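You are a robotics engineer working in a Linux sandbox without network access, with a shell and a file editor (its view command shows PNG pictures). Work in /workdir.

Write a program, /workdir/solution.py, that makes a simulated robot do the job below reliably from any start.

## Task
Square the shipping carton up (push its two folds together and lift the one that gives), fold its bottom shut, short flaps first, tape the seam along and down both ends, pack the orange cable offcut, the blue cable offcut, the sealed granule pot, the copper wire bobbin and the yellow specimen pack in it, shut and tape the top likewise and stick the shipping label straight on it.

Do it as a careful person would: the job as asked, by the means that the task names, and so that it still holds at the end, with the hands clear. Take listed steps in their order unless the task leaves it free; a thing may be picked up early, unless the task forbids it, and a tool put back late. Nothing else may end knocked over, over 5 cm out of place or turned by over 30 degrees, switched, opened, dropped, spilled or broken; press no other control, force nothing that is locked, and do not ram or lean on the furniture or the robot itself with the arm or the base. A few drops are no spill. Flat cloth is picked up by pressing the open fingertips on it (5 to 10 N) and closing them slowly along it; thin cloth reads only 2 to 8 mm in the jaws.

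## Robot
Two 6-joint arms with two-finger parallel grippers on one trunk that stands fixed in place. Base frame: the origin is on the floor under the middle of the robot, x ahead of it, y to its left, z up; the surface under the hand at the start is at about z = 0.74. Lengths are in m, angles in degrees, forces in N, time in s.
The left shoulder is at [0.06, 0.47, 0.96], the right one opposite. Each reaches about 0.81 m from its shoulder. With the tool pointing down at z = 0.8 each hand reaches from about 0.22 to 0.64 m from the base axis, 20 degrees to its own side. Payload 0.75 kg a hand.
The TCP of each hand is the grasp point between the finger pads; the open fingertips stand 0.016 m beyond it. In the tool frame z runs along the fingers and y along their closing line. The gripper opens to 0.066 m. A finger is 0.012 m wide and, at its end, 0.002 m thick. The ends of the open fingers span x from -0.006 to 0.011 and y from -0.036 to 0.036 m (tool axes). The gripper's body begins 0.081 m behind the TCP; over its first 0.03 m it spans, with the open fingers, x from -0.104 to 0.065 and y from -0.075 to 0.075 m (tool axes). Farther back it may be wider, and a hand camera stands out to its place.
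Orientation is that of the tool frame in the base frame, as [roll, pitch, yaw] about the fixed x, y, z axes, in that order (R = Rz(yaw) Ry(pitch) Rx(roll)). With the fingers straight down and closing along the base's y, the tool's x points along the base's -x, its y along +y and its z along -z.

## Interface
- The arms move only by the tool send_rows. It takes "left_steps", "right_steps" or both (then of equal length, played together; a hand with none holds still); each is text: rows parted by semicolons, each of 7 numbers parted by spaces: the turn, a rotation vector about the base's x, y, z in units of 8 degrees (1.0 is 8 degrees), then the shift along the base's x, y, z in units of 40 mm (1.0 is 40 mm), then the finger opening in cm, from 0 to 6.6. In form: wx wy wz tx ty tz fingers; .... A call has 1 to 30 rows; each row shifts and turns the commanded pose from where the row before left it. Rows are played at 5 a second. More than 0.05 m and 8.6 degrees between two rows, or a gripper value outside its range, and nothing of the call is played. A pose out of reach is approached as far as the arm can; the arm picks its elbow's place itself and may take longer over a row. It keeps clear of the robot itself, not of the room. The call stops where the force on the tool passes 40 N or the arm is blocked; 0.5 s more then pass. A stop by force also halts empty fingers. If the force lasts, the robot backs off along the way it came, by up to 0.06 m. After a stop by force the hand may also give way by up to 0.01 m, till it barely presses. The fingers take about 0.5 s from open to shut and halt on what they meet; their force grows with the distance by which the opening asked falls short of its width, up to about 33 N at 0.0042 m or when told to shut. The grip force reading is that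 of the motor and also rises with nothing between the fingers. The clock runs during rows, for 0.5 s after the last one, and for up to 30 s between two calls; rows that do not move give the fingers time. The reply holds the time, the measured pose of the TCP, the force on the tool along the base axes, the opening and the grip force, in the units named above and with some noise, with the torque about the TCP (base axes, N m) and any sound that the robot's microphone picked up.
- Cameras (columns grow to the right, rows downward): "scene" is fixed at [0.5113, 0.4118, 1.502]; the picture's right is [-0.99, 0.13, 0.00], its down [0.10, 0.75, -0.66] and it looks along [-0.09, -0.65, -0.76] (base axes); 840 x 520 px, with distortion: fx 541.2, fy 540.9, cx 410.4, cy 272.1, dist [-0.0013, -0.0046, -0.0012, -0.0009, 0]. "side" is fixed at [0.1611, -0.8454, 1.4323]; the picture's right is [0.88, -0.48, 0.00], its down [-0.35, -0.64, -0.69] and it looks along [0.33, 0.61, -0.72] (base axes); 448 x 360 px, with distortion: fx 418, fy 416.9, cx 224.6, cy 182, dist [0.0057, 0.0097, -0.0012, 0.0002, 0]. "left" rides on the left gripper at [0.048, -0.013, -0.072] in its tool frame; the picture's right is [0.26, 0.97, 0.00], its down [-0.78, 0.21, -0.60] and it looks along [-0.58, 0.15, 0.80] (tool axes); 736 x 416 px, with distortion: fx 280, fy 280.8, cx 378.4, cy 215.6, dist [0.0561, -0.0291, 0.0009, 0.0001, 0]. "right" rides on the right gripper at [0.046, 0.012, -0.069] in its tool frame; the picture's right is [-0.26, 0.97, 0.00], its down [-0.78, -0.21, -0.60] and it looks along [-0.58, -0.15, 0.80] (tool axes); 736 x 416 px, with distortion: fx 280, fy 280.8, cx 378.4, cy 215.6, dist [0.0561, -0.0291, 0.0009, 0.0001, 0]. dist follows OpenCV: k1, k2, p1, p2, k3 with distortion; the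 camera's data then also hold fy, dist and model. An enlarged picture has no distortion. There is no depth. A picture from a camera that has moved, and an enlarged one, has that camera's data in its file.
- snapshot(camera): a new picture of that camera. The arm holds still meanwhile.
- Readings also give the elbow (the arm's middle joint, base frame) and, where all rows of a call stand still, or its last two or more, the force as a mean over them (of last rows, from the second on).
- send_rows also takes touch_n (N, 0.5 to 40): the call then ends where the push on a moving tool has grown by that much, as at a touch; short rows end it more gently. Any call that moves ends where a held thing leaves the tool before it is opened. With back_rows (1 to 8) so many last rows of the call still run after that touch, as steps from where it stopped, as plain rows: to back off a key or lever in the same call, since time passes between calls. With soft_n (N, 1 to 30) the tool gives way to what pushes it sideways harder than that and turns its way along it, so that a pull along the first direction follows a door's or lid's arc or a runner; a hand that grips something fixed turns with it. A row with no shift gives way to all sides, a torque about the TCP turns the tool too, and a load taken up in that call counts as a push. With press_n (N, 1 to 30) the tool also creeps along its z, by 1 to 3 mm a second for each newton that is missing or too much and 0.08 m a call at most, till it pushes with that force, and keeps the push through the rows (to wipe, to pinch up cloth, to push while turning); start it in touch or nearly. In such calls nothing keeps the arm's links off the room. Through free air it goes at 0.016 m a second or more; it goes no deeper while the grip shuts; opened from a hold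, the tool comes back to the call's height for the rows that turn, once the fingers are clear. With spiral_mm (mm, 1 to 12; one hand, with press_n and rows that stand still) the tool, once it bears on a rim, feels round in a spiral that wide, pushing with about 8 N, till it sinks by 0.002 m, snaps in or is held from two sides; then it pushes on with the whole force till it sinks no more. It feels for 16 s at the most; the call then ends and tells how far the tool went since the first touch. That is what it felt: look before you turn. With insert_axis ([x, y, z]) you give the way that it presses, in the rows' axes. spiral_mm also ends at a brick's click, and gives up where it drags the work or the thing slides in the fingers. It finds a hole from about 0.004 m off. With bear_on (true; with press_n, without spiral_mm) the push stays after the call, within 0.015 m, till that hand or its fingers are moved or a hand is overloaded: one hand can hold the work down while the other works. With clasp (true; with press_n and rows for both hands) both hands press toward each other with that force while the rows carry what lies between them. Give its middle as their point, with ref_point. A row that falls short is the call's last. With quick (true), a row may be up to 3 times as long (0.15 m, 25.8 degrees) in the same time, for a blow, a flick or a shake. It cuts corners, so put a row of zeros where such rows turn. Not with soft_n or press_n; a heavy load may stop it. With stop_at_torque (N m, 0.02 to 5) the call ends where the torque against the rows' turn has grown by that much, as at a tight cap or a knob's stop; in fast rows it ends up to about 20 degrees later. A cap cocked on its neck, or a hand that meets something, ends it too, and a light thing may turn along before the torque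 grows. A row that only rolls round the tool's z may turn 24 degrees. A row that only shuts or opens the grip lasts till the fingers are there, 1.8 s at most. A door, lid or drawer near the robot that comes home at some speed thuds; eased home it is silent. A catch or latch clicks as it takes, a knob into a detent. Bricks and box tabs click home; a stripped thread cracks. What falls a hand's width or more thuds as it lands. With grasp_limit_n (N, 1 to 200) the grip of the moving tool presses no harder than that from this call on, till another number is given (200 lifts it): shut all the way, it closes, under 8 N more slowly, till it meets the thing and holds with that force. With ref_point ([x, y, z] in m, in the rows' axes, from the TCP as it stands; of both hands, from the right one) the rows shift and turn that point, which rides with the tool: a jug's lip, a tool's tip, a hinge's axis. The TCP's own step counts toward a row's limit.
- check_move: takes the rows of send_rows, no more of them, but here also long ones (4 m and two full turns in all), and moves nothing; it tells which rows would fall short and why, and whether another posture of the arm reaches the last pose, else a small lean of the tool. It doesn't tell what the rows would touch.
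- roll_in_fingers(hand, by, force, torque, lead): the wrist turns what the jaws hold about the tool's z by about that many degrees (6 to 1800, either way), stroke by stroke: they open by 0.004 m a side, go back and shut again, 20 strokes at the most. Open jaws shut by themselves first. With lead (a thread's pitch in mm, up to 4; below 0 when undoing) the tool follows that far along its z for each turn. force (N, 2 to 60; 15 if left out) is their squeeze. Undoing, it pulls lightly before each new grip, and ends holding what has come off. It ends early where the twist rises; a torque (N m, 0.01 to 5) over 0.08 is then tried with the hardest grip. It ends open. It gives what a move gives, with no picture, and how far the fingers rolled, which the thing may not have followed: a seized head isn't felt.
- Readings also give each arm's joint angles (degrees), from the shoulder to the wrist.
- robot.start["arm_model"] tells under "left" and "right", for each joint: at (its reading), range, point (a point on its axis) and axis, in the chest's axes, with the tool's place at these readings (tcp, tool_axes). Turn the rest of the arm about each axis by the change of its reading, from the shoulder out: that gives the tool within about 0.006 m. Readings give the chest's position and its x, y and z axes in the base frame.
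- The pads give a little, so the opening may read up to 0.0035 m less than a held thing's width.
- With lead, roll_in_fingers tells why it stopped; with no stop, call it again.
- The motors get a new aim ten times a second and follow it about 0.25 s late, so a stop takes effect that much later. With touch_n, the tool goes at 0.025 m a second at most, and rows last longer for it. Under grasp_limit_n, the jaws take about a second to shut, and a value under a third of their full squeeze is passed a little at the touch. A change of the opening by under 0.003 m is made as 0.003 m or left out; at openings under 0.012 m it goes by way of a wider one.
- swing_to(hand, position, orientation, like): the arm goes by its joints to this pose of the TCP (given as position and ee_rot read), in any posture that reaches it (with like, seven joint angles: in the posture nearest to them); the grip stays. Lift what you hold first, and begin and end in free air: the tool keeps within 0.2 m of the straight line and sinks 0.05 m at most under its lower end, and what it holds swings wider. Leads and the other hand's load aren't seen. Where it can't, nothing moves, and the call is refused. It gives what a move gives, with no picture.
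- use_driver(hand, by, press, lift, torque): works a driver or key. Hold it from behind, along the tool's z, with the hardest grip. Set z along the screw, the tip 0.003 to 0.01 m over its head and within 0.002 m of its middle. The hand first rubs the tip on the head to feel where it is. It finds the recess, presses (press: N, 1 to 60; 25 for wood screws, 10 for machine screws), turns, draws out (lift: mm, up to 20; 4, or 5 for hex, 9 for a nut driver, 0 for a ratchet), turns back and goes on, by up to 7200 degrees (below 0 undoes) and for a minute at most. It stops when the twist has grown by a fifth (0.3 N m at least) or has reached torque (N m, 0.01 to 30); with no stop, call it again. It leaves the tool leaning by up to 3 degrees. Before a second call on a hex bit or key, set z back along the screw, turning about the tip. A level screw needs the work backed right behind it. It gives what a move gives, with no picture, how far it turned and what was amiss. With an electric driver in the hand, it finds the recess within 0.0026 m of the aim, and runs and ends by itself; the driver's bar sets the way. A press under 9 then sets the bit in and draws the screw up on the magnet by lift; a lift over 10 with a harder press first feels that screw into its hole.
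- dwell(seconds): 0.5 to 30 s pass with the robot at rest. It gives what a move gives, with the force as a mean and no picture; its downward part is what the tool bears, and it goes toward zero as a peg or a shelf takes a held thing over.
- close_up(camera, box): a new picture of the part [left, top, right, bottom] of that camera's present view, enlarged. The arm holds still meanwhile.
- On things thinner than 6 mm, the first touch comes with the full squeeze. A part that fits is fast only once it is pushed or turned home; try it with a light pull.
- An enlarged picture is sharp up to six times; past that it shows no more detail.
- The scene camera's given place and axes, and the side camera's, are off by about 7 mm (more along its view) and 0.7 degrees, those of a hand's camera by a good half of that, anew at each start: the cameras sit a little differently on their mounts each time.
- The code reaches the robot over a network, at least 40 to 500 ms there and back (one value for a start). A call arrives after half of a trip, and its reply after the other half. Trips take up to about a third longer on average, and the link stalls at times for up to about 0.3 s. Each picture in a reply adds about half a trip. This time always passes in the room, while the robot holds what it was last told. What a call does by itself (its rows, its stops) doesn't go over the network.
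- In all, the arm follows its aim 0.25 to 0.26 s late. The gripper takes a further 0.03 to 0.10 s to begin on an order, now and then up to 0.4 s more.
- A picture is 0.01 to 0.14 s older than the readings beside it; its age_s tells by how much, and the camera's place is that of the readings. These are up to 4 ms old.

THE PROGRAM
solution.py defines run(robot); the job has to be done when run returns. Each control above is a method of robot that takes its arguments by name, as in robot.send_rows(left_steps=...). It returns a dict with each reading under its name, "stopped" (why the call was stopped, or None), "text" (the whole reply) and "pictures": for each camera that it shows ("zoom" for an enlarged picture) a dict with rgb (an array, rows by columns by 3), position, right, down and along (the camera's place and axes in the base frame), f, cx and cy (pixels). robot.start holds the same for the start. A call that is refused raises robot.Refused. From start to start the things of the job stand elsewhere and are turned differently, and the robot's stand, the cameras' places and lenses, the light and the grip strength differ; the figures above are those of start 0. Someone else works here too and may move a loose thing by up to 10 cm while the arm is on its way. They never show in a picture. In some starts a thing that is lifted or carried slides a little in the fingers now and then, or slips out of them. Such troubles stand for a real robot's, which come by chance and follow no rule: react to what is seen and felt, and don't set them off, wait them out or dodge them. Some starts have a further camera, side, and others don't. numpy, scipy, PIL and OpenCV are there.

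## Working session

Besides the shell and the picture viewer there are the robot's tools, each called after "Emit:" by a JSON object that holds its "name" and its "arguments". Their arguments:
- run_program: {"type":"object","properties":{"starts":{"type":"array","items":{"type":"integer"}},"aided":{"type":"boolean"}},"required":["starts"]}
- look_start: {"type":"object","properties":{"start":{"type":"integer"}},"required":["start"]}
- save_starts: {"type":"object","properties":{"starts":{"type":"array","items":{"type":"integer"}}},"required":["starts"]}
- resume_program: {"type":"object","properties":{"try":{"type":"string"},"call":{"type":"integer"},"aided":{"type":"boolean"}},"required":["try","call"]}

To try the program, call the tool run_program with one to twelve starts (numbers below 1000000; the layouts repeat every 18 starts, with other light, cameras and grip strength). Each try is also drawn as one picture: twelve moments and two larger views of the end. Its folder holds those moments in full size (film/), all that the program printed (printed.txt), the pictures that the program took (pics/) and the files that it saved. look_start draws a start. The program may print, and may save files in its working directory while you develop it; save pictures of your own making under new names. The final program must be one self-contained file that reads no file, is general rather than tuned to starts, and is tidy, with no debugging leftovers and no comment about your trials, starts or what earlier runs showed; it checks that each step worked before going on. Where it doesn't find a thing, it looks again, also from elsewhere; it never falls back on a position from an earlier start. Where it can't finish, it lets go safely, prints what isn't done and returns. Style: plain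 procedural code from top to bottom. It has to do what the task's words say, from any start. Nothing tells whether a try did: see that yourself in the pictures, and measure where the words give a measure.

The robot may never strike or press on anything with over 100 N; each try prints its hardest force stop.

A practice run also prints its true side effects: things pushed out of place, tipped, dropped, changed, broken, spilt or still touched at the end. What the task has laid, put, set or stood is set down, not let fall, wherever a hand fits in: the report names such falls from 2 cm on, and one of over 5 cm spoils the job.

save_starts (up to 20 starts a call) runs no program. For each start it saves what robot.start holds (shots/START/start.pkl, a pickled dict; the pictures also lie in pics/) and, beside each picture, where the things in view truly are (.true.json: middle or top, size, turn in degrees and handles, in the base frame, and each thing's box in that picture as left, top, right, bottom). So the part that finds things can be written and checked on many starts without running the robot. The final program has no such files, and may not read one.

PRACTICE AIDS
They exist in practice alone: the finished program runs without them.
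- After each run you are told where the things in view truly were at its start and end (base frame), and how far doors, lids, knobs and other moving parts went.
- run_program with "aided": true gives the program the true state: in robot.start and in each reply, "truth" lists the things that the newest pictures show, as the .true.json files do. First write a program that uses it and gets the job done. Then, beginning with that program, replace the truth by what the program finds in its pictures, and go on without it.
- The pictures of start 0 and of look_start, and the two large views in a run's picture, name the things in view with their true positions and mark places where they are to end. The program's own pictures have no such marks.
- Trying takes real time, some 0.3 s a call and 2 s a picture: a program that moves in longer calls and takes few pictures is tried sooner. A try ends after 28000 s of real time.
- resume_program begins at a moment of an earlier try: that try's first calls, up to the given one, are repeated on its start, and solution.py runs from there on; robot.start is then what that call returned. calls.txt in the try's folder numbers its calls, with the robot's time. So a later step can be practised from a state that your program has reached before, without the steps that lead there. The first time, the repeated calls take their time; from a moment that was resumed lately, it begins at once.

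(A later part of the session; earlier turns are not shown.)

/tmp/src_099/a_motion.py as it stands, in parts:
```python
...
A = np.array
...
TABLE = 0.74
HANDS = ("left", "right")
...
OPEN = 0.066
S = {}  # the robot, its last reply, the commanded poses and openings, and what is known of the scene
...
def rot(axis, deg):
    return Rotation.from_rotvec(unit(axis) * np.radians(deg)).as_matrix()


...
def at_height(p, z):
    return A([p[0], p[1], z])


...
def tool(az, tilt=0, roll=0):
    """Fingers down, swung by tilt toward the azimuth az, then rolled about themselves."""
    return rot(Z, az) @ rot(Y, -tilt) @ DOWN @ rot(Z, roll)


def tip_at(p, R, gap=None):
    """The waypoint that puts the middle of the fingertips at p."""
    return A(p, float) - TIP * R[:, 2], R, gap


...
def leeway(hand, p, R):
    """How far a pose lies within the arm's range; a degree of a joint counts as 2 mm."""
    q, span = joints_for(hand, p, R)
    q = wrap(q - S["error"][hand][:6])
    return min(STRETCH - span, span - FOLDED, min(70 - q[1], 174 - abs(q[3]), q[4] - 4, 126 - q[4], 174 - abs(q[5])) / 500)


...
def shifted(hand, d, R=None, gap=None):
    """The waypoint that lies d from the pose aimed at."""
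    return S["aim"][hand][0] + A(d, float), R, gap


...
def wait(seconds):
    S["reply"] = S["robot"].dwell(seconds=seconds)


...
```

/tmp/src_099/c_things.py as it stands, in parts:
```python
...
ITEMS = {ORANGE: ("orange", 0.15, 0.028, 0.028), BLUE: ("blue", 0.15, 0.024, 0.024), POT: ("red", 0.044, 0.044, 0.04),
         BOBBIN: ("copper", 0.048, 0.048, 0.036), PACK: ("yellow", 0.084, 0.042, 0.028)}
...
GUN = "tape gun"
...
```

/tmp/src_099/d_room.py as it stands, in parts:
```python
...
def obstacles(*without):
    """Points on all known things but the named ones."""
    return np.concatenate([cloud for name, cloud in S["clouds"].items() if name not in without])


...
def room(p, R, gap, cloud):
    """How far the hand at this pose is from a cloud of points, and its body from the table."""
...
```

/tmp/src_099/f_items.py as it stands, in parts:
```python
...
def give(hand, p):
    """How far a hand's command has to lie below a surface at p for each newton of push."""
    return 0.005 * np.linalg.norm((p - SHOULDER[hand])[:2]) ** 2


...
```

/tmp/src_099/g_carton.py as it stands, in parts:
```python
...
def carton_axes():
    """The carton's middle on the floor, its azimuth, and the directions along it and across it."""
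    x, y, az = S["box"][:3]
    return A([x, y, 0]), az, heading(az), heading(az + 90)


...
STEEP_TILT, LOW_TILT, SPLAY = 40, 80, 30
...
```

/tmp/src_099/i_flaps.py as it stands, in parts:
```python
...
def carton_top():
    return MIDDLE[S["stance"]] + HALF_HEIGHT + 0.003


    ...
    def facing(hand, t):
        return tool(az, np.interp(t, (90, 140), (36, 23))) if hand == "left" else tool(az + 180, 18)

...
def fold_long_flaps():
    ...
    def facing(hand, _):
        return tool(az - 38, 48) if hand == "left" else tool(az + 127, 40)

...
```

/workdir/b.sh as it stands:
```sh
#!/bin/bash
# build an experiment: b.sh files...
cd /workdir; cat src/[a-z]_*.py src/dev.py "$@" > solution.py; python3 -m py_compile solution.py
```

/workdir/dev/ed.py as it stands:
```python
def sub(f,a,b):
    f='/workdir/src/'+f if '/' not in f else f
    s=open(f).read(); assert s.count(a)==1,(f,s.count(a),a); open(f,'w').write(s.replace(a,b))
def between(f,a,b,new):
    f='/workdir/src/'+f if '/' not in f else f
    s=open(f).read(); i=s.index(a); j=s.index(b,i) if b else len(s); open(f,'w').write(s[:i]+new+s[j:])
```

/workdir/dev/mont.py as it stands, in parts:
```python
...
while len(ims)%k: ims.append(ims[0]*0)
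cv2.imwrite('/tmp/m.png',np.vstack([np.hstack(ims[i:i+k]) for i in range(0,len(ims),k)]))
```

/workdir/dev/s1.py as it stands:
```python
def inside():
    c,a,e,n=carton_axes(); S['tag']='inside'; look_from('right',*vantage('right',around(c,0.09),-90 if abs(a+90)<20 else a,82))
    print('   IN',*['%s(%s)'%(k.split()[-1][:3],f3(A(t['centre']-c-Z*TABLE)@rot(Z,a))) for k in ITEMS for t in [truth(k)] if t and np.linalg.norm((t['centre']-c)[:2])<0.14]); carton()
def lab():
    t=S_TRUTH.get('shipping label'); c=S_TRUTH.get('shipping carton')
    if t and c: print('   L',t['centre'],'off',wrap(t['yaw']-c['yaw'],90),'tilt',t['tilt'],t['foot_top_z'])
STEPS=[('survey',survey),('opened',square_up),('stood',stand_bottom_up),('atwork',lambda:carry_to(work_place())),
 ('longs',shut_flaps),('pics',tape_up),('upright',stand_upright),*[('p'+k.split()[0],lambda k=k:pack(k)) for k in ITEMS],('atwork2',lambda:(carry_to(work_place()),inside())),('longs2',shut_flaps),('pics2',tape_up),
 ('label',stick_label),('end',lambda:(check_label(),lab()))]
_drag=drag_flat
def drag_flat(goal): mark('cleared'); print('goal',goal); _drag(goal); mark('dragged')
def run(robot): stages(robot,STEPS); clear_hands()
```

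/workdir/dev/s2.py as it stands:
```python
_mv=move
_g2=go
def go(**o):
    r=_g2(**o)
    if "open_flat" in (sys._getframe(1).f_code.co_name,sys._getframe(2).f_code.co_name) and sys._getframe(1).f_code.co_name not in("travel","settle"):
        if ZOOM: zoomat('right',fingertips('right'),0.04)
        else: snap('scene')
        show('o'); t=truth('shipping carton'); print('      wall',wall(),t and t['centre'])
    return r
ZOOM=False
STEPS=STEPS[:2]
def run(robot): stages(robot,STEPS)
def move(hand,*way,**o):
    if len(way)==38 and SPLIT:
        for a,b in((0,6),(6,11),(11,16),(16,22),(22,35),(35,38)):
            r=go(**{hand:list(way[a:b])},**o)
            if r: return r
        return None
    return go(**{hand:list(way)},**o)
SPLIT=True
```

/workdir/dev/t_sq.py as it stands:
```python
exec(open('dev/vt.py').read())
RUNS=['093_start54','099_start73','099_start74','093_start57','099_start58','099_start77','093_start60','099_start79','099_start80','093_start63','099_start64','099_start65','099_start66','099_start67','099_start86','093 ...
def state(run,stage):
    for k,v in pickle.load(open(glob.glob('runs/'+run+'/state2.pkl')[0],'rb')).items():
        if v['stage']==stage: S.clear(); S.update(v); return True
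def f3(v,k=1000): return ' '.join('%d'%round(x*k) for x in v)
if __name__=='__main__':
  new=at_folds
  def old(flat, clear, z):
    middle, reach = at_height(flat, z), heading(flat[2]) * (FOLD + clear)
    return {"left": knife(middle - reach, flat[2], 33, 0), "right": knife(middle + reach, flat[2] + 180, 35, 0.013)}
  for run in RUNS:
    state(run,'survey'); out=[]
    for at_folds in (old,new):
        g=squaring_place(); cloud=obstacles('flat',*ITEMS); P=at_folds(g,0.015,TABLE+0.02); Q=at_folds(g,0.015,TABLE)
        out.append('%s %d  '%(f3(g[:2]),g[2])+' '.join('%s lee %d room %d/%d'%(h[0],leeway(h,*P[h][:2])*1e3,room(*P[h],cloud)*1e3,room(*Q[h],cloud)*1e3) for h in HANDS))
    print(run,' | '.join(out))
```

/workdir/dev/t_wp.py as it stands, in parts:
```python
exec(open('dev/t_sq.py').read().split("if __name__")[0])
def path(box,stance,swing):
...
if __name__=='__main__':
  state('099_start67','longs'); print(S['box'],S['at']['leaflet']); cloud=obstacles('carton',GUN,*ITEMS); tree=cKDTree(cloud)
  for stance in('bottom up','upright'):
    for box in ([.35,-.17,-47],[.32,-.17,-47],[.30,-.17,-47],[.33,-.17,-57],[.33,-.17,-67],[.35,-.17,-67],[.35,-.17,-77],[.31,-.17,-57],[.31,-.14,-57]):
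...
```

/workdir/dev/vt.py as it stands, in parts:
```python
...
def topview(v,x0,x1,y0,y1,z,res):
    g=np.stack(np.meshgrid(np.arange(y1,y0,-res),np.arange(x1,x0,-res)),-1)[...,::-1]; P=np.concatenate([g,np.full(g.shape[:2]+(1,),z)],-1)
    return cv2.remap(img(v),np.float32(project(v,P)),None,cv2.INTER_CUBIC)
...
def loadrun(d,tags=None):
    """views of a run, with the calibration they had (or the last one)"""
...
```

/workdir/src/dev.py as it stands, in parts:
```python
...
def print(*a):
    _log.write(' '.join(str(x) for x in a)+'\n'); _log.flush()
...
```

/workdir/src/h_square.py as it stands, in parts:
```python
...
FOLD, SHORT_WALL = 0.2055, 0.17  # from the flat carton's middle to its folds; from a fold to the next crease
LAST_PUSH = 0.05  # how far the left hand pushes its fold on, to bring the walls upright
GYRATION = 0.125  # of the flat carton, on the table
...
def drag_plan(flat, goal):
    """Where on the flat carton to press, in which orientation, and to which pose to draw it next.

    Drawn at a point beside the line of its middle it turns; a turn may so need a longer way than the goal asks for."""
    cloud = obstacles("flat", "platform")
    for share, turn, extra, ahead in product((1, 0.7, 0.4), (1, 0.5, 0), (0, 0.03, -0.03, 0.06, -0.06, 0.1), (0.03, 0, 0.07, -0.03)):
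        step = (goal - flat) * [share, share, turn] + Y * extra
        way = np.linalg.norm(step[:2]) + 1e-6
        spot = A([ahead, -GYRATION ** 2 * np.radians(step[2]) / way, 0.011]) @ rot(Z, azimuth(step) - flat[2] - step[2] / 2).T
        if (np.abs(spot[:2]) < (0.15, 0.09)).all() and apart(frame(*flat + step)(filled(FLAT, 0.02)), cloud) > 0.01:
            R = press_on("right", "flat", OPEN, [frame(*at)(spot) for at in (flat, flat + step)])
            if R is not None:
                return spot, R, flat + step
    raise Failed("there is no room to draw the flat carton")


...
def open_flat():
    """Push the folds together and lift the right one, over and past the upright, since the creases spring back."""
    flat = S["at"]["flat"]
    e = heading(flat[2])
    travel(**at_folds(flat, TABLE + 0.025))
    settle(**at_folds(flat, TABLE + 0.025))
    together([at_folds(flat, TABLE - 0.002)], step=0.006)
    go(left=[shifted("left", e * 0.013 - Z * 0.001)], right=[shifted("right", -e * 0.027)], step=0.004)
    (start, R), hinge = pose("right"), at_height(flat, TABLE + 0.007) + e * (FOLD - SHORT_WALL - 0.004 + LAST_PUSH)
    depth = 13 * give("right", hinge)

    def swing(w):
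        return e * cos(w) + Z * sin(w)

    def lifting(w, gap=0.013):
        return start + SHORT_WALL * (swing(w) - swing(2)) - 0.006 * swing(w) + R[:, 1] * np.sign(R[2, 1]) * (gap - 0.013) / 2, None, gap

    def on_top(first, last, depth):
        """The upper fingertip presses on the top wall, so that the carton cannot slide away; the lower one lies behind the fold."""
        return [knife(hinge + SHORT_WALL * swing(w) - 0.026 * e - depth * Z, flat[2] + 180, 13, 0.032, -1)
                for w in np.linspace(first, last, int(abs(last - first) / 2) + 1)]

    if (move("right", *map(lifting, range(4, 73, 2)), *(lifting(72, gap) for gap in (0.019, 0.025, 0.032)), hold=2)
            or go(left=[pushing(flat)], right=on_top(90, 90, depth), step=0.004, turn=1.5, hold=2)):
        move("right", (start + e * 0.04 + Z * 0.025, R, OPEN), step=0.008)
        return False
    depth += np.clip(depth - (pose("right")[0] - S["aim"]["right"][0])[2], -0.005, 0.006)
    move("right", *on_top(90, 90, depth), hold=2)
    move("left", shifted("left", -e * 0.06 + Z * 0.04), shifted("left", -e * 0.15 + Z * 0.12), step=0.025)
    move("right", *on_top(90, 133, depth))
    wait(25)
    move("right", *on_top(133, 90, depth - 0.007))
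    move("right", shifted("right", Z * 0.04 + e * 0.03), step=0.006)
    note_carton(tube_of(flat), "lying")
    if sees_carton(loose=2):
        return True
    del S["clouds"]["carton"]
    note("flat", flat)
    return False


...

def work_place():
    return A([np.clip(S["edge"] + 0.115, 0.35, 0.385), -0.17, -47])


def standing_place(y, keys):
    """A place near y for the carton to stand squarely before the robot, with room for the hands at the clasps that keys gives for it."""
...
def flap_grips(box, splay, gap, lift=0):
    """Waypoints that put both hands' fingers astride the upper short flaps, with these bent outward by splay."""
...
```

```bash
cd /workdir && cat > dev/t_wp2.py <<'E'
exec(open('dev/t_wp.py').read().split("if __name__")[0])
def others(box,stance):
    S['box']=np.r_[box,0,90,90,50,50]; S['stance']=stance
    centre, az, e, n = carton_axes(); top=at_height(centre,carton_top()); o={}
    o['hold']=[('left',tip_at(top+Z*d+e*a,tool(az,48),OPEN)) for d,a in((0.075,0),(-0.02,0),(-0.02,-0.07))]+[('left',tip_at(top+Z*d,tool(-90,48),0)) for d in (0.075,-0.02)]
    def fl(out,hinge,facing,ts):
        middle, ways = at_height(S["box"], carton_top() - hinge[1]), {"left": -out, "right": out}
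        return [(h,tip_at(middle + way * hinge[0] + rot(np.cross(way, Z), t) @ (0.064 * Z + 0.004 * way)+Z*up, facing(h, t), 0)) for h, way in ways.items() for t,up in ts]
    o['short']=fl(e,(0.12,0.006),lambda hand,t:tool(az, np.interp(t, (90, 140), (36, 23))) if hand == "left" else tool(az + 180, 18),[(-37,0.05),(-37,0),(0,0),(60,0),(90,0),(120,0),(147,0)])
    o['long']=fl(-n,(0.0865,0.002),lambda hand,t:tool(az - 38, 48) if hand == "left" else tool(az + 127, 40),[(-30,0.05),(-30,0),(0,0),(60,0),(98,0)])
    o['grip']=[p for l in(0,0.06) for p in flap_grips(np.r_[box,0],{h:SPLAY for h in HANDS},0.06,l).items()]
    return o
def report(box,cloud,tree):
    s=str(box)
    for stance in('bottom up','upright'):
        P=path(box,stance,47); o=others(box,stance)
        s+=' | tape lee %d room %d gun %d/%d '%(min(leeway('right',*p) for p in P)*1e3,min(room(*p,0.02,cloud) for p in P)*1e3,*[1e3*min(tree.query(p+S['load']['right']@R.T)[0].min() for p,R in Q) for Q in (P[:4],P[4:])])
        s+=' '.join('%s %d/%d'%(k,1e3*min(leeway(h,*p[:2]) for h,p in v),1e3*min(room(*p,cloud) for h,p in v)) for k,v in o.items())
    print(s)
state('099_start67','longs'); cloud=obstacles('carton',GUN,*ITEMS); tree=cKDTree(cloud)
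for box in ([.385,-.17,-47],[.35,-.17,-47],[.33,-.19,-55],[.33,-.2,-57],[.32,-.2,-57],[.33,-.21,-57],[.33,-.21,-60],[.32,-.21,-60],[.33,-.22,-62],[.32,-.23,-62],[.32,-.24,-66]): report(box,cloud,tree)
E
python3 dev/t_wp2.py
```

```text
Traceback (most recent call last):
  File "/workdir/dev/t_wp2.py", line 1, in <module>
    exec(open('dev/t_wp.py').read().split("if __name__")[0])
    ~~~~^^^^^^^^^^^^^^^^^^^^^^^^^^^^^^^^^^^^^^^^^^^^^^^^^^^^
  File "<string>", line 1
    exec(open('dev/t_sq.py').read().split("
                                          ^
SyntaxError: unterminated string literal (detected at line 1)
```

```bash
cd /workdir && sed -i '1s/.*/exec(open("dev\/t_wp.py").read().rsplit("if __name__",1)[0])/' dev/t_wp2.py && python3 dev/t_wp2.py
```

```text
[0.385, -0.17, -47] | tape lee 38 room -11 gun 3/81 hold -11/77 short 22/61 long -5/86 grip 21/54 | tape lee 24 room -28 gun 2/40 hold 8/27 short 32/31 long 18/30 grip 49/23
[0.35, -0.17, -47] | tape lee 37 room 7 gun 19/55 hold 6/65 short 34/76 long 17/86 grip 33/72 | tape lee 38 room -22 gun 3/6 hold 27/26 short 38/27 long 36/38 grip 59/44
[0.33, -0.19, -55] | tape lee 9 room 40 gun 64/51 hold 0/67 short 30/77 long -13/85 grip 47/92 | tape lee 23 room 14 gun 20/10 hold 19/23 short 35/24 long 9/46 grip 65/46
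[0.33, -0.2, -57] | tape lee 8 room 46 gun 72/55 hold -8/65 short 22/78 long -28/87 grip 49/93 | tape lee 22 room 24 gun 26/13 hold 11/25 short 32/22 long -5/46 grip 66/51
[0.32, -0.2, -57] | tape lee 7 room 50 gun 80/47 hold -4/67 short 25/75 long -22/89 grip 50/95 | tape lee 21 room 29 gun 34/4 hold 15/19 short 33/19 long 0/43 grip 65/43
[0.33, -0.21, -57] | tape lee 18 room 51 gun 72/54 hold -17/68 short 13/76 long -35/88 grip 48/92 | tape lee 32 room 23 gun 27/15 hold 2/22 short 24/24 long -13/45 grip 68/46
[0.33, -0.21, -60] | tape lee 3 room 63 gun 84/60 hold -17/65 short 15/76 long -47/89 grip 51/95 | tape lee 17 room 15 gun 37/22 hold 2/23 short 26/22 long -25/44 grip 66/56
[0.32, -0.21, -60] | tape lee 1 room 65 gun 92/51 hold -13/65 short 18/78 long -41/87 grip 52/100 | tape lee 15 room 20 gun 46/12 hold 6/24 short 29/22 long -18/43 grip 65/48
[0.33, -0.22, -62] | tape lee 2 room 62 gun 91/64 hold -25/68 short 6/78 long -62/89 grip 47/99 | tape lee 16 room 11 gun 46/29 hold -6/26 short 18/24 long -40/45 grip 67/59
[0.32, -0.23, -62] | tape lee 11 room 60 gun 100/56 hold -30/64 short 0/78 long -63/89 grip 41/100 | tape lee 25 room 16 gun 56/19 hold -10/25 short 12/23 long -42/43 grip 69/50
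[0.32, -0.24, -66] | tape lee 2 room 62 gun 116/63 hold -38/66 short -7/76 long -87/89 grip 35/100 | tape lee 16 room 9 gun 74/32 hold -19/27 short 4/24 long -66/41 grip 68/56
```

```bash
cd /workdir && python3 - <<'E'
exec(open('dev/t_sq.py').read().split("if __name__")[0])
ims=[]
for i,r in enumerate(RUNS):
    V=loadrun(r,['survey'])
    v=[v for v in V if v['camera']=='right'][4]
    im=topview(v,0.4,0.9,-0.7,0.2,TABLE,0.004)
    for x in(0.5,0.6,0.7): cv2.line(im,(0,int((0.9-x)/0.004)),(8,int((0.9-x)/0.004)),(0,0,255),1); cv2.line(im,(110,int((0.9-x)/0.004)),(118,int((0.9-x)/0.004)),(0,0,255),1)
    cv2.putText(im,str(i),(5,15),0,0.5,(0,255,255),1); ims.append(im[:125,:225])
cv2.imwrite('/tmp/m.png',np.vstack([np.hstack(ims[k:k+6]) for k in(0,6,12)]))
E
```

```text
(no output)
```

View /tmp/m.png

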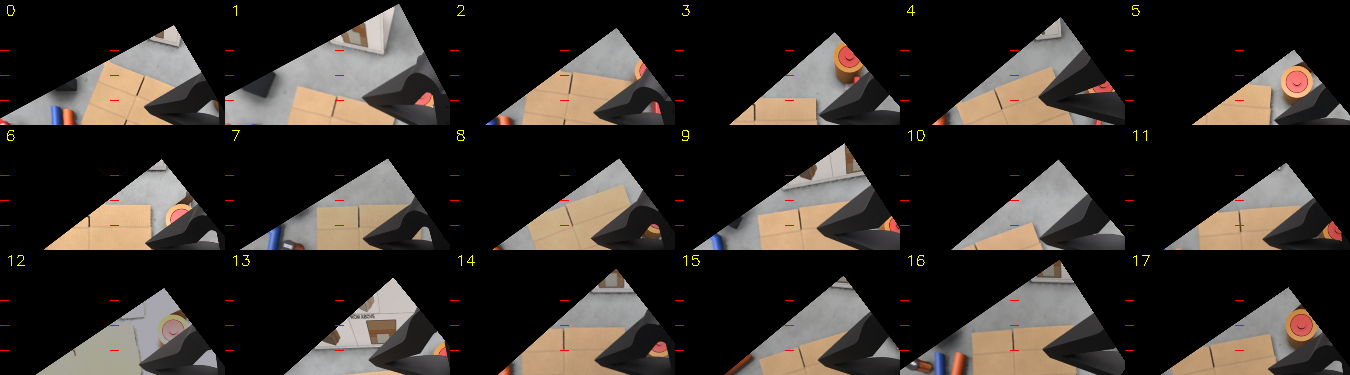

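```bash
cd /workdir && python3 - <<'E'
exec(open('dev/ed.py').read())
sub('h_square.py','''def work_place():
    return A([np.clip(S["edge"] + 0.115, 0.35, 0.385), -0.17, -47])
''','''def work_place():
    """Where the carton is folded and taped. It is turned away from a near leaflet, the more so when it stands low."""
    near = np.clip((0.6 - S["at"].get("leaflet", [1])[0]) / 0.085, 0, 1.2) * (1 if S["stance"] == "upright" else 0.6)
    return A([np.clip(S["edge"] + 0.115, 0.35, 0.385), -0.17, -47]) - near * A([0.025, 0.03, 10])
''')
sub('i_flaps.py','''return tool(az - 38, 48) if hand == "left" else tool(az + 127, 40)''','''return tool(-85, 48) if hand == "left" else tool(az + 127, 40)''')
sub('/workdir/dev/t_wp2.py','tool(az - 38, 48)','tool(-85, 48)')
between('/workdir/dev/t_wp2.py','for box in (',None,'for box in ([.335,-.188,-53],[.325,-.2,-57]): report(box,cloud,tree)\n')
E
python3 dev/t_wp2.py; sed -i 's/^SPLIT=True/SPLIT=False/' dev/s2.py; sed -i "s/        else: snap('scene')/        elif SNAP: snap('scene')/; s/^ZOOM=False/ZOOM=False; SNAP=True/" dev/s2.py; ./b.sh dev/s1.py dev/s2.py
```

```text
[0.335, -0.188, -53] | tape lee 18 room 27 gun 53/52 hold -1/64 short 28/78 long 1/85 grip 44/85 | tape lee 33 room 0 gun 7/7 hold 19/25 short 35/22 long 25/51 grip 67/48
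[0.325, -0.2, -57] | tape lee 7 room 47 gun 76/51 hold -6/64 short 24/77 long -8/88 grip 50/93 | tape lee 22 room 25 gun 30/8 hold 13/23 short 32/23 long 12/42 grip 66/47
```

Emit:
{"name": "run_program", "arguments": {"starts": [64,67,66,58], "aided": true}}

```text
start 64: the program ran to its end; ended at 226 s after 85 calls; force stops 0; side effects: none; picture: runs/106_start64/film.png
truly, at the start (base frame, m): orange cable offcut middle [0.301, 0.115, 0.754], turned -6.0 degrees; shipping carton inside top [0.237, -0.125, 0.828], turned -70.0 degrees; blue cable offcut middle [0.282, 0.196, 0.752], turned -2.0 degrees; sealed granule pot middle [0.409, 0.287, 0.76], turned -14.0 degrees; copper wire bobbin middle [0.368, 0.366, 0.758], turned 136.0 degrees; yellow specimen pack middle [0.59, 0.231, 0.754], turned 167.0 degrees; shipping label middle [0.436, 0.139, 0.815], turned -85.0 degrees; label feeder middle [0.462, 0.142, 0.777], turned -85.0 degrees; shipping carton left wall middle [0.267, -0.077, 0.749], turned to 2.0 degrees (shut 90.0, open 0.0); shipping carton left top flap middle [0.351, -0.046, 0.749], turned to 0.0 degrees (shut 90.0, open 0.0); shipping carton front top flap middle [0.367, -0.078, 0.742], turned to 0.0 degrees (shut 90.0, open 0.0); shipping carton left bottom flap middle [0.183, -0.108, 0.749], turned to 0.0 degrees (shut 90.0, open 0.0); shipping carton front bottom flap middle [0.191, -0.142, 0.742], turned to 0.0 degrees (shut 90.0, open 0.0); shipping carton back wall middle [0.337, -0.269, 0.752], turned to 178.0 degrees (shut 90.0, open 0.0); shipping carton back top flap middle [0.426, -0.237, 0.752], turned to 0.0 degrees (shut 90.0, open 0.0); shipping carton back bottom flap middle [0.249, -0.302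, 0.752], turned to 0.0 degrees (shut 90.0, open 0.0)
truly, at the end (base frame, m): shipping carton middle [0.337, -0.227, 0.742], turned -87.0 degrees; orange cable offcut middle [0.301, 0.115, 0.754], turned -6.0 degrees; shipping carton inside top [0.293, -0.23, 0.828], turned -87.0 degrees; blue cable offcut middle [0.282, 0.196, 0.752], turned -2.0 degrees; sealed granule pot middle [0.409, 0.287, 0.76], turned -14.0 degrees; copper wire bobbin middle [0.368, 0.366, 0.758], turned 136.0 degrees; yellow specimen pack middle [0.59, 0.231, 0.754], turned 167.0 degrees; shipping label middle [0.436, 0.139, 0.815], turned -85.0 degrees; shipping carton right wall middle [0.344, -0.346, 0.829], turned to 91.6 degrees (shut 90.0, open 0.0); shipping carton right bottom flap middle [0.254, -0.352, 0.829], turned to 0.0 degrees (shut 90.0, open 0.0); shipping carton back wall middle [0.337, -0.222, 0.915], turned to 88.4 degrees (shut 90.0, open 0.0); shipping carton left wall middle [0.33, -0.103, 0.829], turned to 91.6 degrees (shut 90.0, open 0.0); shipping carton left bottom flap middle [0.24, -0.108, 0.829], turned to -0.0 degrees (shut 90.0, open 0.0); shipping carton back bottom flap middle [0.243, -0.228, 0.915], turned to 0.0 degrees (shut 90.0, open 0.0); shipping carton right top flap middle [0.434, -0.341, 0.829], turned to 0.0 degrees (shut 90.0, open 0.0); shipping carton back top flap middle [0.431, -0.217, 0.915], turned to 0.1 degrees (shut 90.0, open 0.0)
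truly, parts that move: shipping carton left wall turns from 90 (shut) to 0 (open) degrees: 2 at the start, 2 to 135 on the way, 91.6 at the end; shipping carton left top flap turns from 90 (shut) to 0 (open) degrees: 0 at the start, 0 to 0 on the way, -0 at the end; shipping carton front top flap turns from 90 (shut) to 0 (open) degrees: 0 at the start, 0 to 0.1 on the way, 0.1 at the end; shipping carton left bottom flap turns from 90 (shut) to 0 (open) degrees: 0 at the start, 0 to 0 on the way, -0 at the end; shipping carton front bottom flap turns from 90 (shut) to 0 (open) degrees: 0 at the start, 0 to 0.1 on the way, 0.1 at the end; shipping carton back wall turns from 90 (shut) to 0 (open) degrees: 178 at the start, 45 to 178 on the way, 88.4 at the end; shipping carton back top flap turns from 90 (shut) to 0 (open) degrees: 0 at the start, 0 to 0.1 on the way, 0.1 at the end; shipping carton back bottom flap turns from 90 (shut) to 0 (open) degrees: 0 at the start, 0 to 0 on the way, 0 at the end

start 67: the program ran to its end; ended at 215 s after 108 calls; force stops 1, the hardest at 40 N; side effects: none; picture: runs/106_start67/film.png
truly, at the start (base frame, m): shipping carton middle [0.252, -0.233, 0.742], turned -84.0 degrees; orange cable offcut middle [0.283, -0.049, 0.754], turned 163.0 degrees; shipping carton inside top [0.208, -0.237, 0.828], turned -84.0 degrees; blue cable offcut middle [0.274, 0.023, 0.752], turned -3.0 degrees; sealed granule pot middle [0.345, 0.084, 0.76], turned -93.0 degrees; copper wire bobbin middle [0.372, 0.156, 0.758], turned 124.0 degrees; yellow specimen pack middle [0.521, 0.168, 0.754], turned 126.0 degrees; shipping label middle [0.481, 0.005, 0.815], turned -105.0 degrees; leaflet middle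 [0.601, -0.331, 0.873], turned -88.0 degrees; shipping carton back top flap middle [0.362, -0.393, 0.752], turned to 0.0 degrees (shut 90.0, open 0.0); shipping carton front top flap middle [0.346, -0.224, 0.742], turned to 0.0 degrees (shut 90.0, open 0.0); shipping carton left top flap middle [0.338, -0.189, 0.749], turned to 0.0 degrees (shut 90.0, open 0.0); shipping carton back wall middle [0.269, -0.402, 0.752], turned to 178.0 degrees (shut 90.0, open 0.0); label feeder middle [0.506, -0.001, 0.777], turned -105.0 degrees; shipping carton left wall middle [0.249, -0.198, 0.749], turned to 2.0 degrees (shut 90.0, open 0.0); shipping carton back bottom flap middle [0.175, -0.411, 0.752], turned to 0.0 degrees (shut 90.0, open 0.0)
truly, at the end (base frame, m): shipping carton middle [0.321, -0.238, 0.742], turned -89.0 degrees; orange cable offcut middle [0.369, 0.231, 0.754], turned -167.0 degrees; shipping carton inside top [0.276, -0.239, 0.828], turned -89.0 degrees; blue cable offcut middle [0.367, 0.309, 0.752], turned -3.0 degrees; sealed granule pot middle [0.345, 0.084, 0.76], turned -93.0 degrees; copper wire bobbin middle [0.372, 0.156, 0.758], turned 124.0 degrees; yellow specimen pack middle [0.521, 0.168, 0.754], turned 126.0 degrees; shipping label middle [0.481, 0.006, 0.815], turned -105.0 degrees; shipping carton right wall middle [0.324, -0.354, 0.829], turned to 94.1 degrees (shut 90.0, open 0.0); shipping carton right bottom flap middle [0.234, -0.356, 0.828], turned to 0.0 degrees (shut 90.0, open 0.0); shipping carton back wall middle [0.321, -0.226, 0.915], turned to 85.9 degrees (shut 90.0, open 0.0); shipping carton right top flap middle [0.414, -0.351, 0.828], turned to 0.0 degrees (shut 90.0, open 0.0); shipping carton back bottom flap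 middle [0.227, -0.228, 0.915], turned to 0.0 degrees (shut 90.0, open 0.0); shipping carton back top flap middle [0.414, -0.223, 0.916], turned to -1.3 degrees (shut 90.0, open 0.0); shipping carton front bottom flap middle [0.227, -0.24, 0.742], turned to 0.7 degrees (shut 90.0, open 0.0); leaflet middle [0.601, -0.331, 0.873], turned -88.0 degrees
truly, parts that move: shipping carton back top flap turns from 90 (shut) to 0 (open) degrees: 0 at the start, -1.4 to 0 on the way, -1.3 at the end; shipping carton front top flap turns from 90 (shut) to 0 (open) degrees: 0 at the start, 0 to 0.1 on the way, 0.1 at the end; shipping carton left top flap turns from 90 (shut) to 0 (open) degrees: 0 at the start, 0 to 4.9 on the way, 1.3 at the end; shipping carton back wall turns from 90 (shut) to 0 (open) degrees: 178 at the start, 45 to 178 on the way, 85.9 at the end; shipping carton left wall turns from 90 (shut) to 0 (open) degrees: 2 at the start, 2 to 135 on the way, 94.1 at the end; shipping carton back bottom flap turns from 90 (shut) to 0 (open) degrees: 0 at the start, 0 to 0 on the way, 0 at the end; shipping carton front bottom flap turns from 90 (shut) to 0 (open) degrees: 0 at the start, 0 to 0.8 on the way, 0.7 at the end; shipping carton left bottom flap turns from 90 (shut) to 0 (open) degrees: 0 at the start, 0 to 0 on the way, -0 at the end

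start 66: the program ran to its end; ended at 215 s after 90 calls; force stops 0; side effects: none; picture: runs/106_start66/film.png
truly, at the start (base frame, m): shipping carton middle [0.41, -0.072, 0.742], turned -80.0 degrees; orange cable offcut middle [0.327, 0.117, 0.754], turned 1.0 degrees; shipping carton inside top [0.366, -0.079, 0.828], turned -80.0 degrees; blue cable offcut middle [0.312, 0.172, 0.752], turned -3.0 degrees; sealed granule pot middle [0.27, 0.345, 0.76], turned 177.0 degrees; copper wire bobbin middle [0.368, 0.313, 0.758], turned 9.0 degrees; yellow specimen pack middle [0.452, 0.335, 0.754], turned 7.0 degrees; shipping label middle [0.462, 0.169, 0.815], turned -96.0 degrees; label feeder middle [0.488, 0.167, 0.777], turned -96.0 degrees; shipping carton left bottom flap middle [0.316, -0.052, 0.749], turned to 0.0 degrees (shut 90.0, open 0.0); shipping carton front bottom flap middle [0.318, -0.088, 0.742], turned to 0.0 degrees (shut 90.0, open 0.0); shipping carton left wall middle [0.404, -0.037, 0.749], turned to 2.0 degrees (shut 90.0, open 0.0); shipping carton back bottom flap middle [0.346, -0.255, 0.752], turned to 0.0 degrees (shut 90.0, open 0.0); shipping carton back wall middle [0.438, -0.239, 0.752], turned to 178.0 degrees (shut 90.0, open 0.0); shipping carton left top flap middle [0.493, -0.022, 0.749], turned to 0.0 degrees (shut 90.0, open 0.0); shipping carton front top flap middle [0.503, -0.056, 0.742], turned to 0.0 degrees (shut 90.0, open 0.0)
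truly, at the end (base frame, m): shipping carton middle [0.328, -0.223, 0.742], turned -89.0 degrees; orange cable offcut middle [0.327, 0.117, 0.754], turned 1.0 degrees; shipping carton inside top [0.283, -0.224, 0.828], turned -89.0 degrees; blue cable offcut middle [0.312, 0.172, 0.752], turned -3.0 degrees; sealed granule pot middle [0.27, 0.345, 0.76], turned 177.0 degrees; copper wire bobbin middle [0.368, 0.313, 0.758], turned 9.0 degrees; yellow specimen pack middle [0.452, 0.335, 0.754], turned 7.0 degrees; shipping label middle [0.462, 0.169, 0.815], turned -96.0 degrees; shipping carton right wall middle [0.33, -0.342, 0.829], turned to 91.9 degrees (shut 90.0, open 0.0); shipping carton back wall middle [0.328, -0.217, 0.915], turned to 88.1 degrees (shut 90.0, open 0.0); shipping carton right bottom flap middle [0.24, -0.344, 0.829], turned to 0.0 degrees (shut 90.0, open 0.0); shipping carton left bottom flap middle [0.235, -0.1, 0.829], turned to -0.0 degrees (shut 90.0, open 0.0); shipping carton back bottom flap middle [0.234, -0.219, 0.915], turned to 0.0 degrees (shut 90.0, open 0.0); shipping carton left wall middle [0.325, -0.099, 0.829], turned to 91.9 degrees (shut 90.0, open 0.0); shipping carton right top flap middle [0.42, -0.34, 0.829], turned to 0.0 degrees (shut 90.0, open 0.0); shipping carton back top flap middle [0.421, -0.216, 0.915], turned to 0.0 degrees (shut 90.0, open 0.0)
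truly, parts that move: shipping carton left bottom flap turns from 90 (shut) to 0 (open) degrees: 0 at the start, 0 to 0 on the way, -0 at the end; shipping carton front bottom flap turns from 90 (shut) to 0 (open) degrees: 0 at the start, 0 to 0.9 on the way, 0.9 at the end; shipping carton left wall turns from 90 (shut) to 0 (open) degrees: 2 at the start, 2 to 135 on the way, 91.9 at the end; shipping carton back bottom flap turns from 90 (shut) to 0 (open) degrees: 0 at the start, 0 to 0 on the way, 0 at the end; shipping carton back wall turns from 90 (shut) to 0 (open) degrees: 178 at the start, 45 to 178 on the way, 88.1 at the end; shipping carton left top flap turns from 90 (shut) to 0 (open) degrees: 0 at the start, 0 to 0 on the way, -0 at the end; shipping carton front top flap turns from 90 (shut) to 0 (open) degrees: 0 at the start, 0 to 0 on the way, 0 at the end; shipping carton back top flap turns from 90 (shut) to 0 (open) degrees: 0 at the start, 0 to 0 on the way, 0 at the end

start 58: the program ran to its end; ended at 244 s after 112 calls; force stops 0; side effects: none; picture: runs/106_start58/film.png
truly, at the start (base frame, m): shipping carton middle [0.389, -0.189, 0.742], turned -69.0 degrees; orange cable offcut middle [0.416, 0.021, 0.754], turned 178.0 degrees; shipping carton inside top [0.347, -0.205, 0.828], turned -69.0 degrees; blue cable offcut middle [0.347, 0.099, 0.752], turned -3.0 degrees; sealed granule pot middle [0.447, 0.284, 0.76], turned -5.0 degrees; copper wire bobbin middle [0.384, 0.203, 0.758], turned -173.0 degrees; yellow specimen pack middle [0.263, 0.245, 0.754], turned 167.0 degrees; shipping label middle [0.552, 0.039, 0.815], turned -86.0 degrees; shipping carton left wall middle [0.376, -0.156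, 0.749], turned to 2.0 degrees (shut 90.0, open 0.0); shipping carton left bottom flap middle [0.292, -0.188, 0.749], turned to 0.0 degrees (shut 90.0, open 0.0); shipping carton front bottom flap middle [0.301, -0.223, 0.742], turned to 0.0 degrees (shut 90.0, open 0.0); shipping carton left top flap middle [0.46, -0.124, 0.749], turned to 0.0 degrees (shut 90.0, open 0.0); shipping carton front top flap middle [0.477, -0.155, 0.742], turned to 0.0 degrees (shut 90.0, open 0.0); label feeder middle [0.578, 0.041, 0.777], turned -86.0 degrees; shipping carton back wall middle [0.45, -0.347, 0.752], turned to 178.0 degrees (shut 90.0, open 0.0); shipping carton back bottom flap middle [0.362, -0.381, 0.752], turned to 0.0 degrees (shut 90.0, open 0.0)
truly, at the end (base frame, m): shipping carton middle [0.354, -0.148, 0.742], turned -81.0 degrees; orange cable offcut middle [0.514, 0.308, 0.754], turned 118.0 degrees; shipping carton inside top [0.31, -0.155, 0.828], turned -81.0 degrees; blue cable offcut middle [0.374, 0.327, 0.752], turned 57.0 degrees; sealed granule pot middle [0.447, 0.284, 0.76], turned -5.0 degrees; copper wire bobbin middle [0.384, 0.203, 0.758], turned -173.0 degrees; yellow specimen pack middle [0.263, 0.245, 0.754], turned 167.0 degrees; shipping label middle [0.552, 0.039, 0.815], turned -86.0 degrees; shipping carton back wall middle [0.352, -0.139, 0.915], turned to 86.9 degrees (shut 90.0, open 0.0); shipping carton back top flap middle [0.445, -0.125, 0.915], turned to 0.0 degrees (shut 90.0, open 0.0); shipping carton back bottom flap middle [0.259, -0.154, 0.915], turned to 0.0 degrees (shut 90.0, open 0.0); shipping carton left wall middle [0.334, -0.023, 0.828], turned to 93.1 degrees (shut 90.0, open 0.0); shipping carton left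 top flap middle [0.423, -0.009, 0.828], turned to -0.0 degrees (shut 90.0, open 0.0); shipping carton left bottom flap middle [0.245, -0.037, 0.828], turned to 0.2 degrees (shut 90.0, open 0.0); shipping carton right bottom flap middle [0.283, -0.278, 0.828], turned to 0.0 degrees (shut 90.0, open 0.0); shipping carton right wall middle [0.372, -0.264, 0.829], turned to 93.1 degrees (shut 90.0, open 0.0)
truly, parts that move: shipping carton left wall turns from 90 (shut) to 0 (open) degrees: 2 at the start, 2 to 135 on the way, 93.1 at the end; shipping carton left bottom flap turns from 90 (shut) to 0 (open) degrees: 0 at the start, 0 to 0.3 on the way, 0.2 at the end; shipping carton front bottom flap turns from 90 (shut) to 0 (open) degrees: 0 at the start, 0 to 0.1 on the way, 0.1 at the end; shipping carton left top flap turns from 90 (shut) to 0 (open) degrees: 0 at the start, 0 to 0 on the way, -0 at the end; shipping carton front top flap turns from 90 (shut) to 0 (open) degrees: 0 at the start, 0 to 0.1 on the way, 0.1 at the end; shipping carton back wall turns from 90 (shut) to 0 (open) degrees: 178 at the start, 45 to 178 on the way, 86.9 at the end; shipping carton back bottom flap turns from 90 (shut) to 0 (open) degrees: 0 at the start, 0 to 0 on the way, 0 at the end; shipping carton right bottom flap turns from 90 (shut) to 0 (open) degrees: -0 at the start, -0 to -0 on the way, 0 at the end
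```

```bash
cd /workdir; for s in 64 67 66 58; do echo == $s; grep -A30 "MARK dragged" runs/106_start$s/log.txt | grep -v "^   T" | cut -c1-150; done; grep "STOP\|goal" runs/106_*/log.txt
```

```text
== 64
MARK dragged call 59 t= 153.7
  o l(323 -69 741) e(-2 -2 2) F(-4 6 5) r(353 -508 745) e(1 -1 3) F(-8 2 13)
      wall 2.0 [0.336, -0.202, 0.742]
  o l(325 -77 741) e(0 3 3) F(-10 25 16) r(354 -493 745) e(3 -13 3) F(4 -19 3)
      wall 2.0 [0.336, -0.197, 0.742]
  o l(326 -78 741) e(1 2 3) F(-4 14 11) r(348 -369 902) e(2 -3 1) F(1 -3 -5)
      wall 79.3 [0.337, -0.2, 0.743]
  o l(334 -129 741) e(5 3 -4) F(-2 15 8) r(345 -365 907) e(2 -7 0) F(-1 -5 -6)
      wall 107.3 [0.343, -0.273, 0.747]
  o l(334 -130 741) e(5 3 -4) F(-3 12 7) r(345 -363 903) e(3 -6 2) F(3 -4 6)
      wall 110.3 [0.344, -0.277, 0.747]
  o l(319 13 866) e(0 -4 0) F(5 -6 -4) r(345 -360 903) e(2 -3 2) F(1 0 5)
      wall 107.8 [0.34, -0.274, 0.742]
  o l(318 15 866) e(-1 -2 0) F(4 -6 -4) r(341 -245 863) e(5 -4 7) F(-6 -9 13)
      wall 135.0 [0.338, -0.227, 0.742]
  o l(318 16 870) e(-1 -1 4) F(1 -2 -2) r(344 -359 910) e(1 -1 2) F(7 3 2)
      wall 92.6 [0.337, -0.227, 0.742]
  o l(318 15 871) e(-1 -1 5) F(1 -1 0) r(347 -390 948) e(2 -3 0) F(1 2 -5)
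      wall 91.6 [0.337, -0.227, 0.742]
  BOX 84 lying 336 -225 -87 2 0 0 0 0 243/299
MARK opened call 85 t= 225.4
== 67
MARK dragged call 80 t= 143.6
  o l(325 -82 744) e(4 0 5) F(-3 4 4) r(344 -521 745) e(1 1 3) F(-7 4 9)
      wall 2.0 [0.324, -0.214, 0.742]
  o l(324 -89 742) e(3 5 5) F(-8 20 10) r(343 -503 745) e(2 -8 3) F(4 -15 0)
      wall 2.0 [0.326, -0.208, 0.742]
  o l(325 -91 742) e(4 4 5) F(-4 12 6) r(340 -378 903) e(3 -2 2) F(2 -2 -4)
      wall 79.3 [0.326, -0.211, 0.744]
  o l(328 -142 743) e(4 5 -3) F(-4 11 4) r(338 -377 910) e(3 -5 2) F(-2 -5 -5)
      wall 103.8 [0.331, -0.278, 0.747]
  o l(328 -143 743) e(4 4 -3) F(-4 11 4) r(338 -376 906) e(3 -4 1) F(3 -3 7)
      wall 106.2 [0.33, -0.281, 0.746]
  o l(319 2 870) e(3 -1 4) F(4 -7 -4) r(337 -374 906) e(2 -2 1) F(1 -2 6)
      wall 104.2 [0.327, -0.277, 0.742]
  o l(318 3 870) e(2 1 5) F(3 -6 -5) r(334 -258 862) e(4 -2 4) F(-6 -9 7)
      wall 135.0 [0.322, -0.24, 0.742]
  o l(318 4 874) e(2 1 9) F(1 -1 -2) r(338 -375 911) e(3 -3 -1) F(9 2 -2)
      wall 94.3 [0.321, -0.238, 0.742]
  o l(318 4 875) e(2 1 9) F(1 -2 -2) r(339 -405 951) e(3 -3 0) F(0 1 -6)
      wall 94.1 [0.321, -0.238, 0.742]
  BOX 107 lying 328 -232 -89 3 0 0 0 0 170/253
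MARK opened call 108 t= 215.1
== 66
MARK dragged call 64 t= 137.2
  o l(328 -65 741) e(1 -2 2) F(-5 8 5) r(337 -502 746) e(-1 1 4) F(-11 0 16)
      wall 2.0 [0.328, -0.193, 0.742]
  o l(330 -74 741) e(2 2 4) F(-9 21 9) r(338 -488 746) e(1 -10 4) F(2 -19 7)
      wall 2.0 [0.329, -0.192, 0.742]
  o l(330 -75 741) e(2 1 4) F(-5 13 7) r(334 -361 903) e(-1 0 1) F(1 -3 -4)
      wall 80.0 [0.328, -0.195, 0.743]
  o l(335 -125 741) e(6 4 -4) F(-6 14 5) r(333 -359 910) e(0 -5 3) F(-2 -5 -2)
      wall 104.7 [0.332, -0.262, 0.747]
  o l(334 -126 742) e(5 3 -4) F(-5 12 4) r(333 -357 906) e(-1 -3 1) F(0 -4 4)
      wall 108.1 [0.33, -0.267, 0.746]
  o l(328 17 869) e(3 -4 3) F(6 -7 -4) r(332 -355 905) e(-1 -2 1) F(0 -1 4)
      wall 106.3 [0.328, -0.265, 0.742]
  o l(327 18 869) e(2 -3 3) F(4 -6 -4) r(332 -241 862) e(1 -3 3) F(-6 -7 9)
      wall 135.0 [0.326, -0.223, 0.742]
  o l(328 19 874) e(3 -2 8) F(2 -2 -2) r(331 -354 911) e(-2 0 0) F(8 3 1)
      wall 92.4 [0.328, -0.223, 0.742]
  o l(328 19 874) e(3 -2 8) F(1 -2 -2) r(333 -385 949) e(-1 -1 -3) F(0 1 -6)
      wall 91.9 [0.328, -0.223, 0.742]
  BOX 89 lying 330 -222 -89 2 1 0 0 0 268/285
MARK opened call 90 t= 214.5
== 58
MARK dragged call 86 t= 170.1
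  o l(332 16 741) e(0 -1 2) F(-6 10 9) r(403 -417 747) e(0 1 4) F(-10 -2 13)
      wall 2.0 [0.35, -0.117, 0.742]
  o l(336 8 741) e(2 3 3) F(-11 24 16) r(403 -401 747) e(4 -10 5) F(6 -12 2)
      wall 2.0 [0.349, -0.109, 0.742]
  o l(337 6 741) e(3 1 3) F(-4 14 11) r(385 -279 902) e(3 -3 0) F(-1 -3 -5)
      wall 78.6 [0.35, -0.113, 0.743]
  o l(347 -43 741) e(5 5 -4) F(-4 11 5) r(384 -274 907) e(5 -4 2) F(-7 -8 4)
      wall 104.8 [0.363, -0.179, 0.745]
  o l(346 -44 741) e(4 4 -5) F(-4 11 3) r(383 -271 903) e(4 -1 5) F(4 0 12)
      wall 110.1 [0.363, -0.188, 0.746]
  o l(321 97 868) e(3 -4 3) F(5 -5 -4) r(382 -269 902) e(3 0 3) F(4 1 9)
      wall 109.0 [0.362, -0.189, 0.742]
  o l(320 98 868) e(2 -2 2) F(4 -4 -4) r(368 -156 862) e(7 -1 9) F(-7 -10 15)
      wall 135.0 [0.356, -0.14, 0.742]
  o l(320 99 871) e(2 -1 5) F(1 -2 -1) r(380 -269 910) e(1 1 5) F(4 4 5)
      wall 94.9 [0.354, -0.148, 0.742]
  o l(320 99 871) e(2 -1 6) F(2 -1 -2) r(387 -300 944) e(3 -1 -1) F(-1 0 -5)
      wall 93.1 [0.354, -0.148, 0.742]
  BOX 111 lying 361 -144 -81 2 0 1 0 0 231/282
MARK opened call 112 t= 244.3
runs/106_start58/log.txt:goal [  0.37  -0.2  -81.  ]
runs/106_start64/log.txt:goal [  0.34  -0.28 -87.  ]
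runs/106_start66/log.txt:goal [  0.33  -0.28 -90.  ]
runs/106_start67/log.txt:goal [  0.33  -0.3  -87.  ]
runs/106_start67/log.txt:  STOP 69 ['go:2007', 'drag_flat:1261'] stopped in row 7 (right hand): F passed its limit at 40 N (the readings are from after the
```

```bash
cd /workdir && grep -n "drag_flat" runs/106_start67/trace.txt | cut -c1-200; grep "FLAT" runs/106_start67/log.txt; grep -h "drag_flat" runs/106_start6[46]/trace.txt runs/106_start58/trace.txt | grep -v travel | cut -c1-100 | head -30
```

```text
46:68 t127 go:2007<travel:755<drag_flat:1260 r(288 -304 780) e(-2 -3 1) F(-5 -3 3) g66.1
47:69 t129 go:2007<drag_flat:1261<drag_flat:2002 r(297 -295 754) e(0 0 0) F(9 6 2) g65.8 STOP stopped in row 7 (right hand): the force on the tool passed its limit 
48:70 t129 go:2007<drag_flat:1262<drag_flat:2002 r(297 -295 754) e(0 0 0) F(9 5 2) g66.1
49:71 t131 go:2007<drag_flat:1263<drag_flat:2002 r(292 -297 811) e(-5 -2 -3) F(0 1 -6) g66.1
51:74 t135 go:2007<travel:755<drag_flat:1260 r(298 -295 784) e(0 4 5) F(-6 -4 3) g66.1
52:75 t138 go:2007<drag_flat:1261<drag_flat:2002 r(359 -283 754) e(1 3 7) F(-19 -6 32) g66.1
53:76 t139 go:2007<drag_flat:1262<drag_flat:2002 r(359 -283 754) e(3 6 7) F(-2 7 19) g66.1
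54:77 t140 go:2007<drag_flat:1263<drag_flat:2002 r(357 -292 800) e(1 -4 -7) F(-2 -1 -7) g66.1
  FLAT 263 -317 -84.8 true 261 -318 -84.0
  FLAT 271 -314 -85.2 true 268 -313 -85.0
  FLAT 331 -300 -87.1 true 328 -299 -87.0
54 t147 go:2007<drag_flat:1261<drag_flat:2002 r(395 -291 755) e(3 9 9) F(6 8 7) g66.0
55 t148 go:2007<drag_flat:1262<drag_flat:2002 r(395 -302 755) e(5 7 9) F(7 9 7) g66.0
56 t149 go:2007<drag_flat:1263<drag_flat:2002 r(391 -311 804) e(1 -1 -3) F(-1 0 -6) g65.8
59 t130 go:2007<drag_flat:1261<drag_flat:2002 r(328 -304 755) e(7 8 7) F(8 6 3) g66.0
60 t132 go:2007<drag_flat:1262<drag_flat:2002 r(321 -313 755) e(7 8 7) F(8 7 3) g66.0
61 t133 go:2007<drag_flat:1263<drag_flat:2002 r(315 -318 809) e(1 4 1) F(-2 0 -5) g66.0
81 t163 go:2007<drag_flat:1261<drag_flat:2002 r(331 -197 754) e(9 -2 8) F(-1 -12 17) g66.0
82 t164 go:2007<drag_flat:1262<drag_flat:2002 r(320 -193 754) e(8 1 8) F(8 4 7) g66.0
83 t165 go:2007<drag_flat:1263<drag_flat:2002 r(313 -194 803) e(1 0 -3) F(-1 -1 -5) g66.0
```

```bash
cd /workdir && python3 - <<'E'
exec(open('dev/ed.py').read())
sub('h_square.py','/ way, 0.011])','/ way, 0.0125])')
sub('h_square.py','e * (FOLD - SHORT_WALL - 0.004 + LAST_PUSH)','e * (FOLD - SHORT_WALL + LAST_PUSH + 0.026)')
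sub('h_square.py','right=on_top(90, 90, depth), step','right=on_top(100, 100, depth), step')
sub('h_square.py','''    move("right", *on_top(90, 90, depth), hold=2)
    move("left", shifted("left", -e * 0.06 + Z * 0.04), shifted("left", -e * 0.15 + Z * 0.12), step=0.025)
    move("right", *on_top(90, 133, depth))
    wait(25)
    move("right", *on_top(133, 90, depth - 0.007))
''','''    move("right", *on_top(100, 100, depth), hold=2)
    move("left", shifted("left", -e * 0.06 + Z * 0.04), shifted("left", -e * 0.16 + Z * 0.13), step=0.025)
    move("right", *on_top(100, 134, depth))
    wait(25)
    move("right", *on_top(134, 94, depth - 0.007))
''')
sub('h_square.py','''depth = 13 * give("right", hinge)''','''depth = 10 * give("right", hinge)''')
sub('h_square.py','how far the left hand pushes its fold on, to bring the walls upright','how far the left hand pushes its fold on, to bring the walls past the upright')
E
./b.sh dev/s1.py
```

```text
(no output)
```

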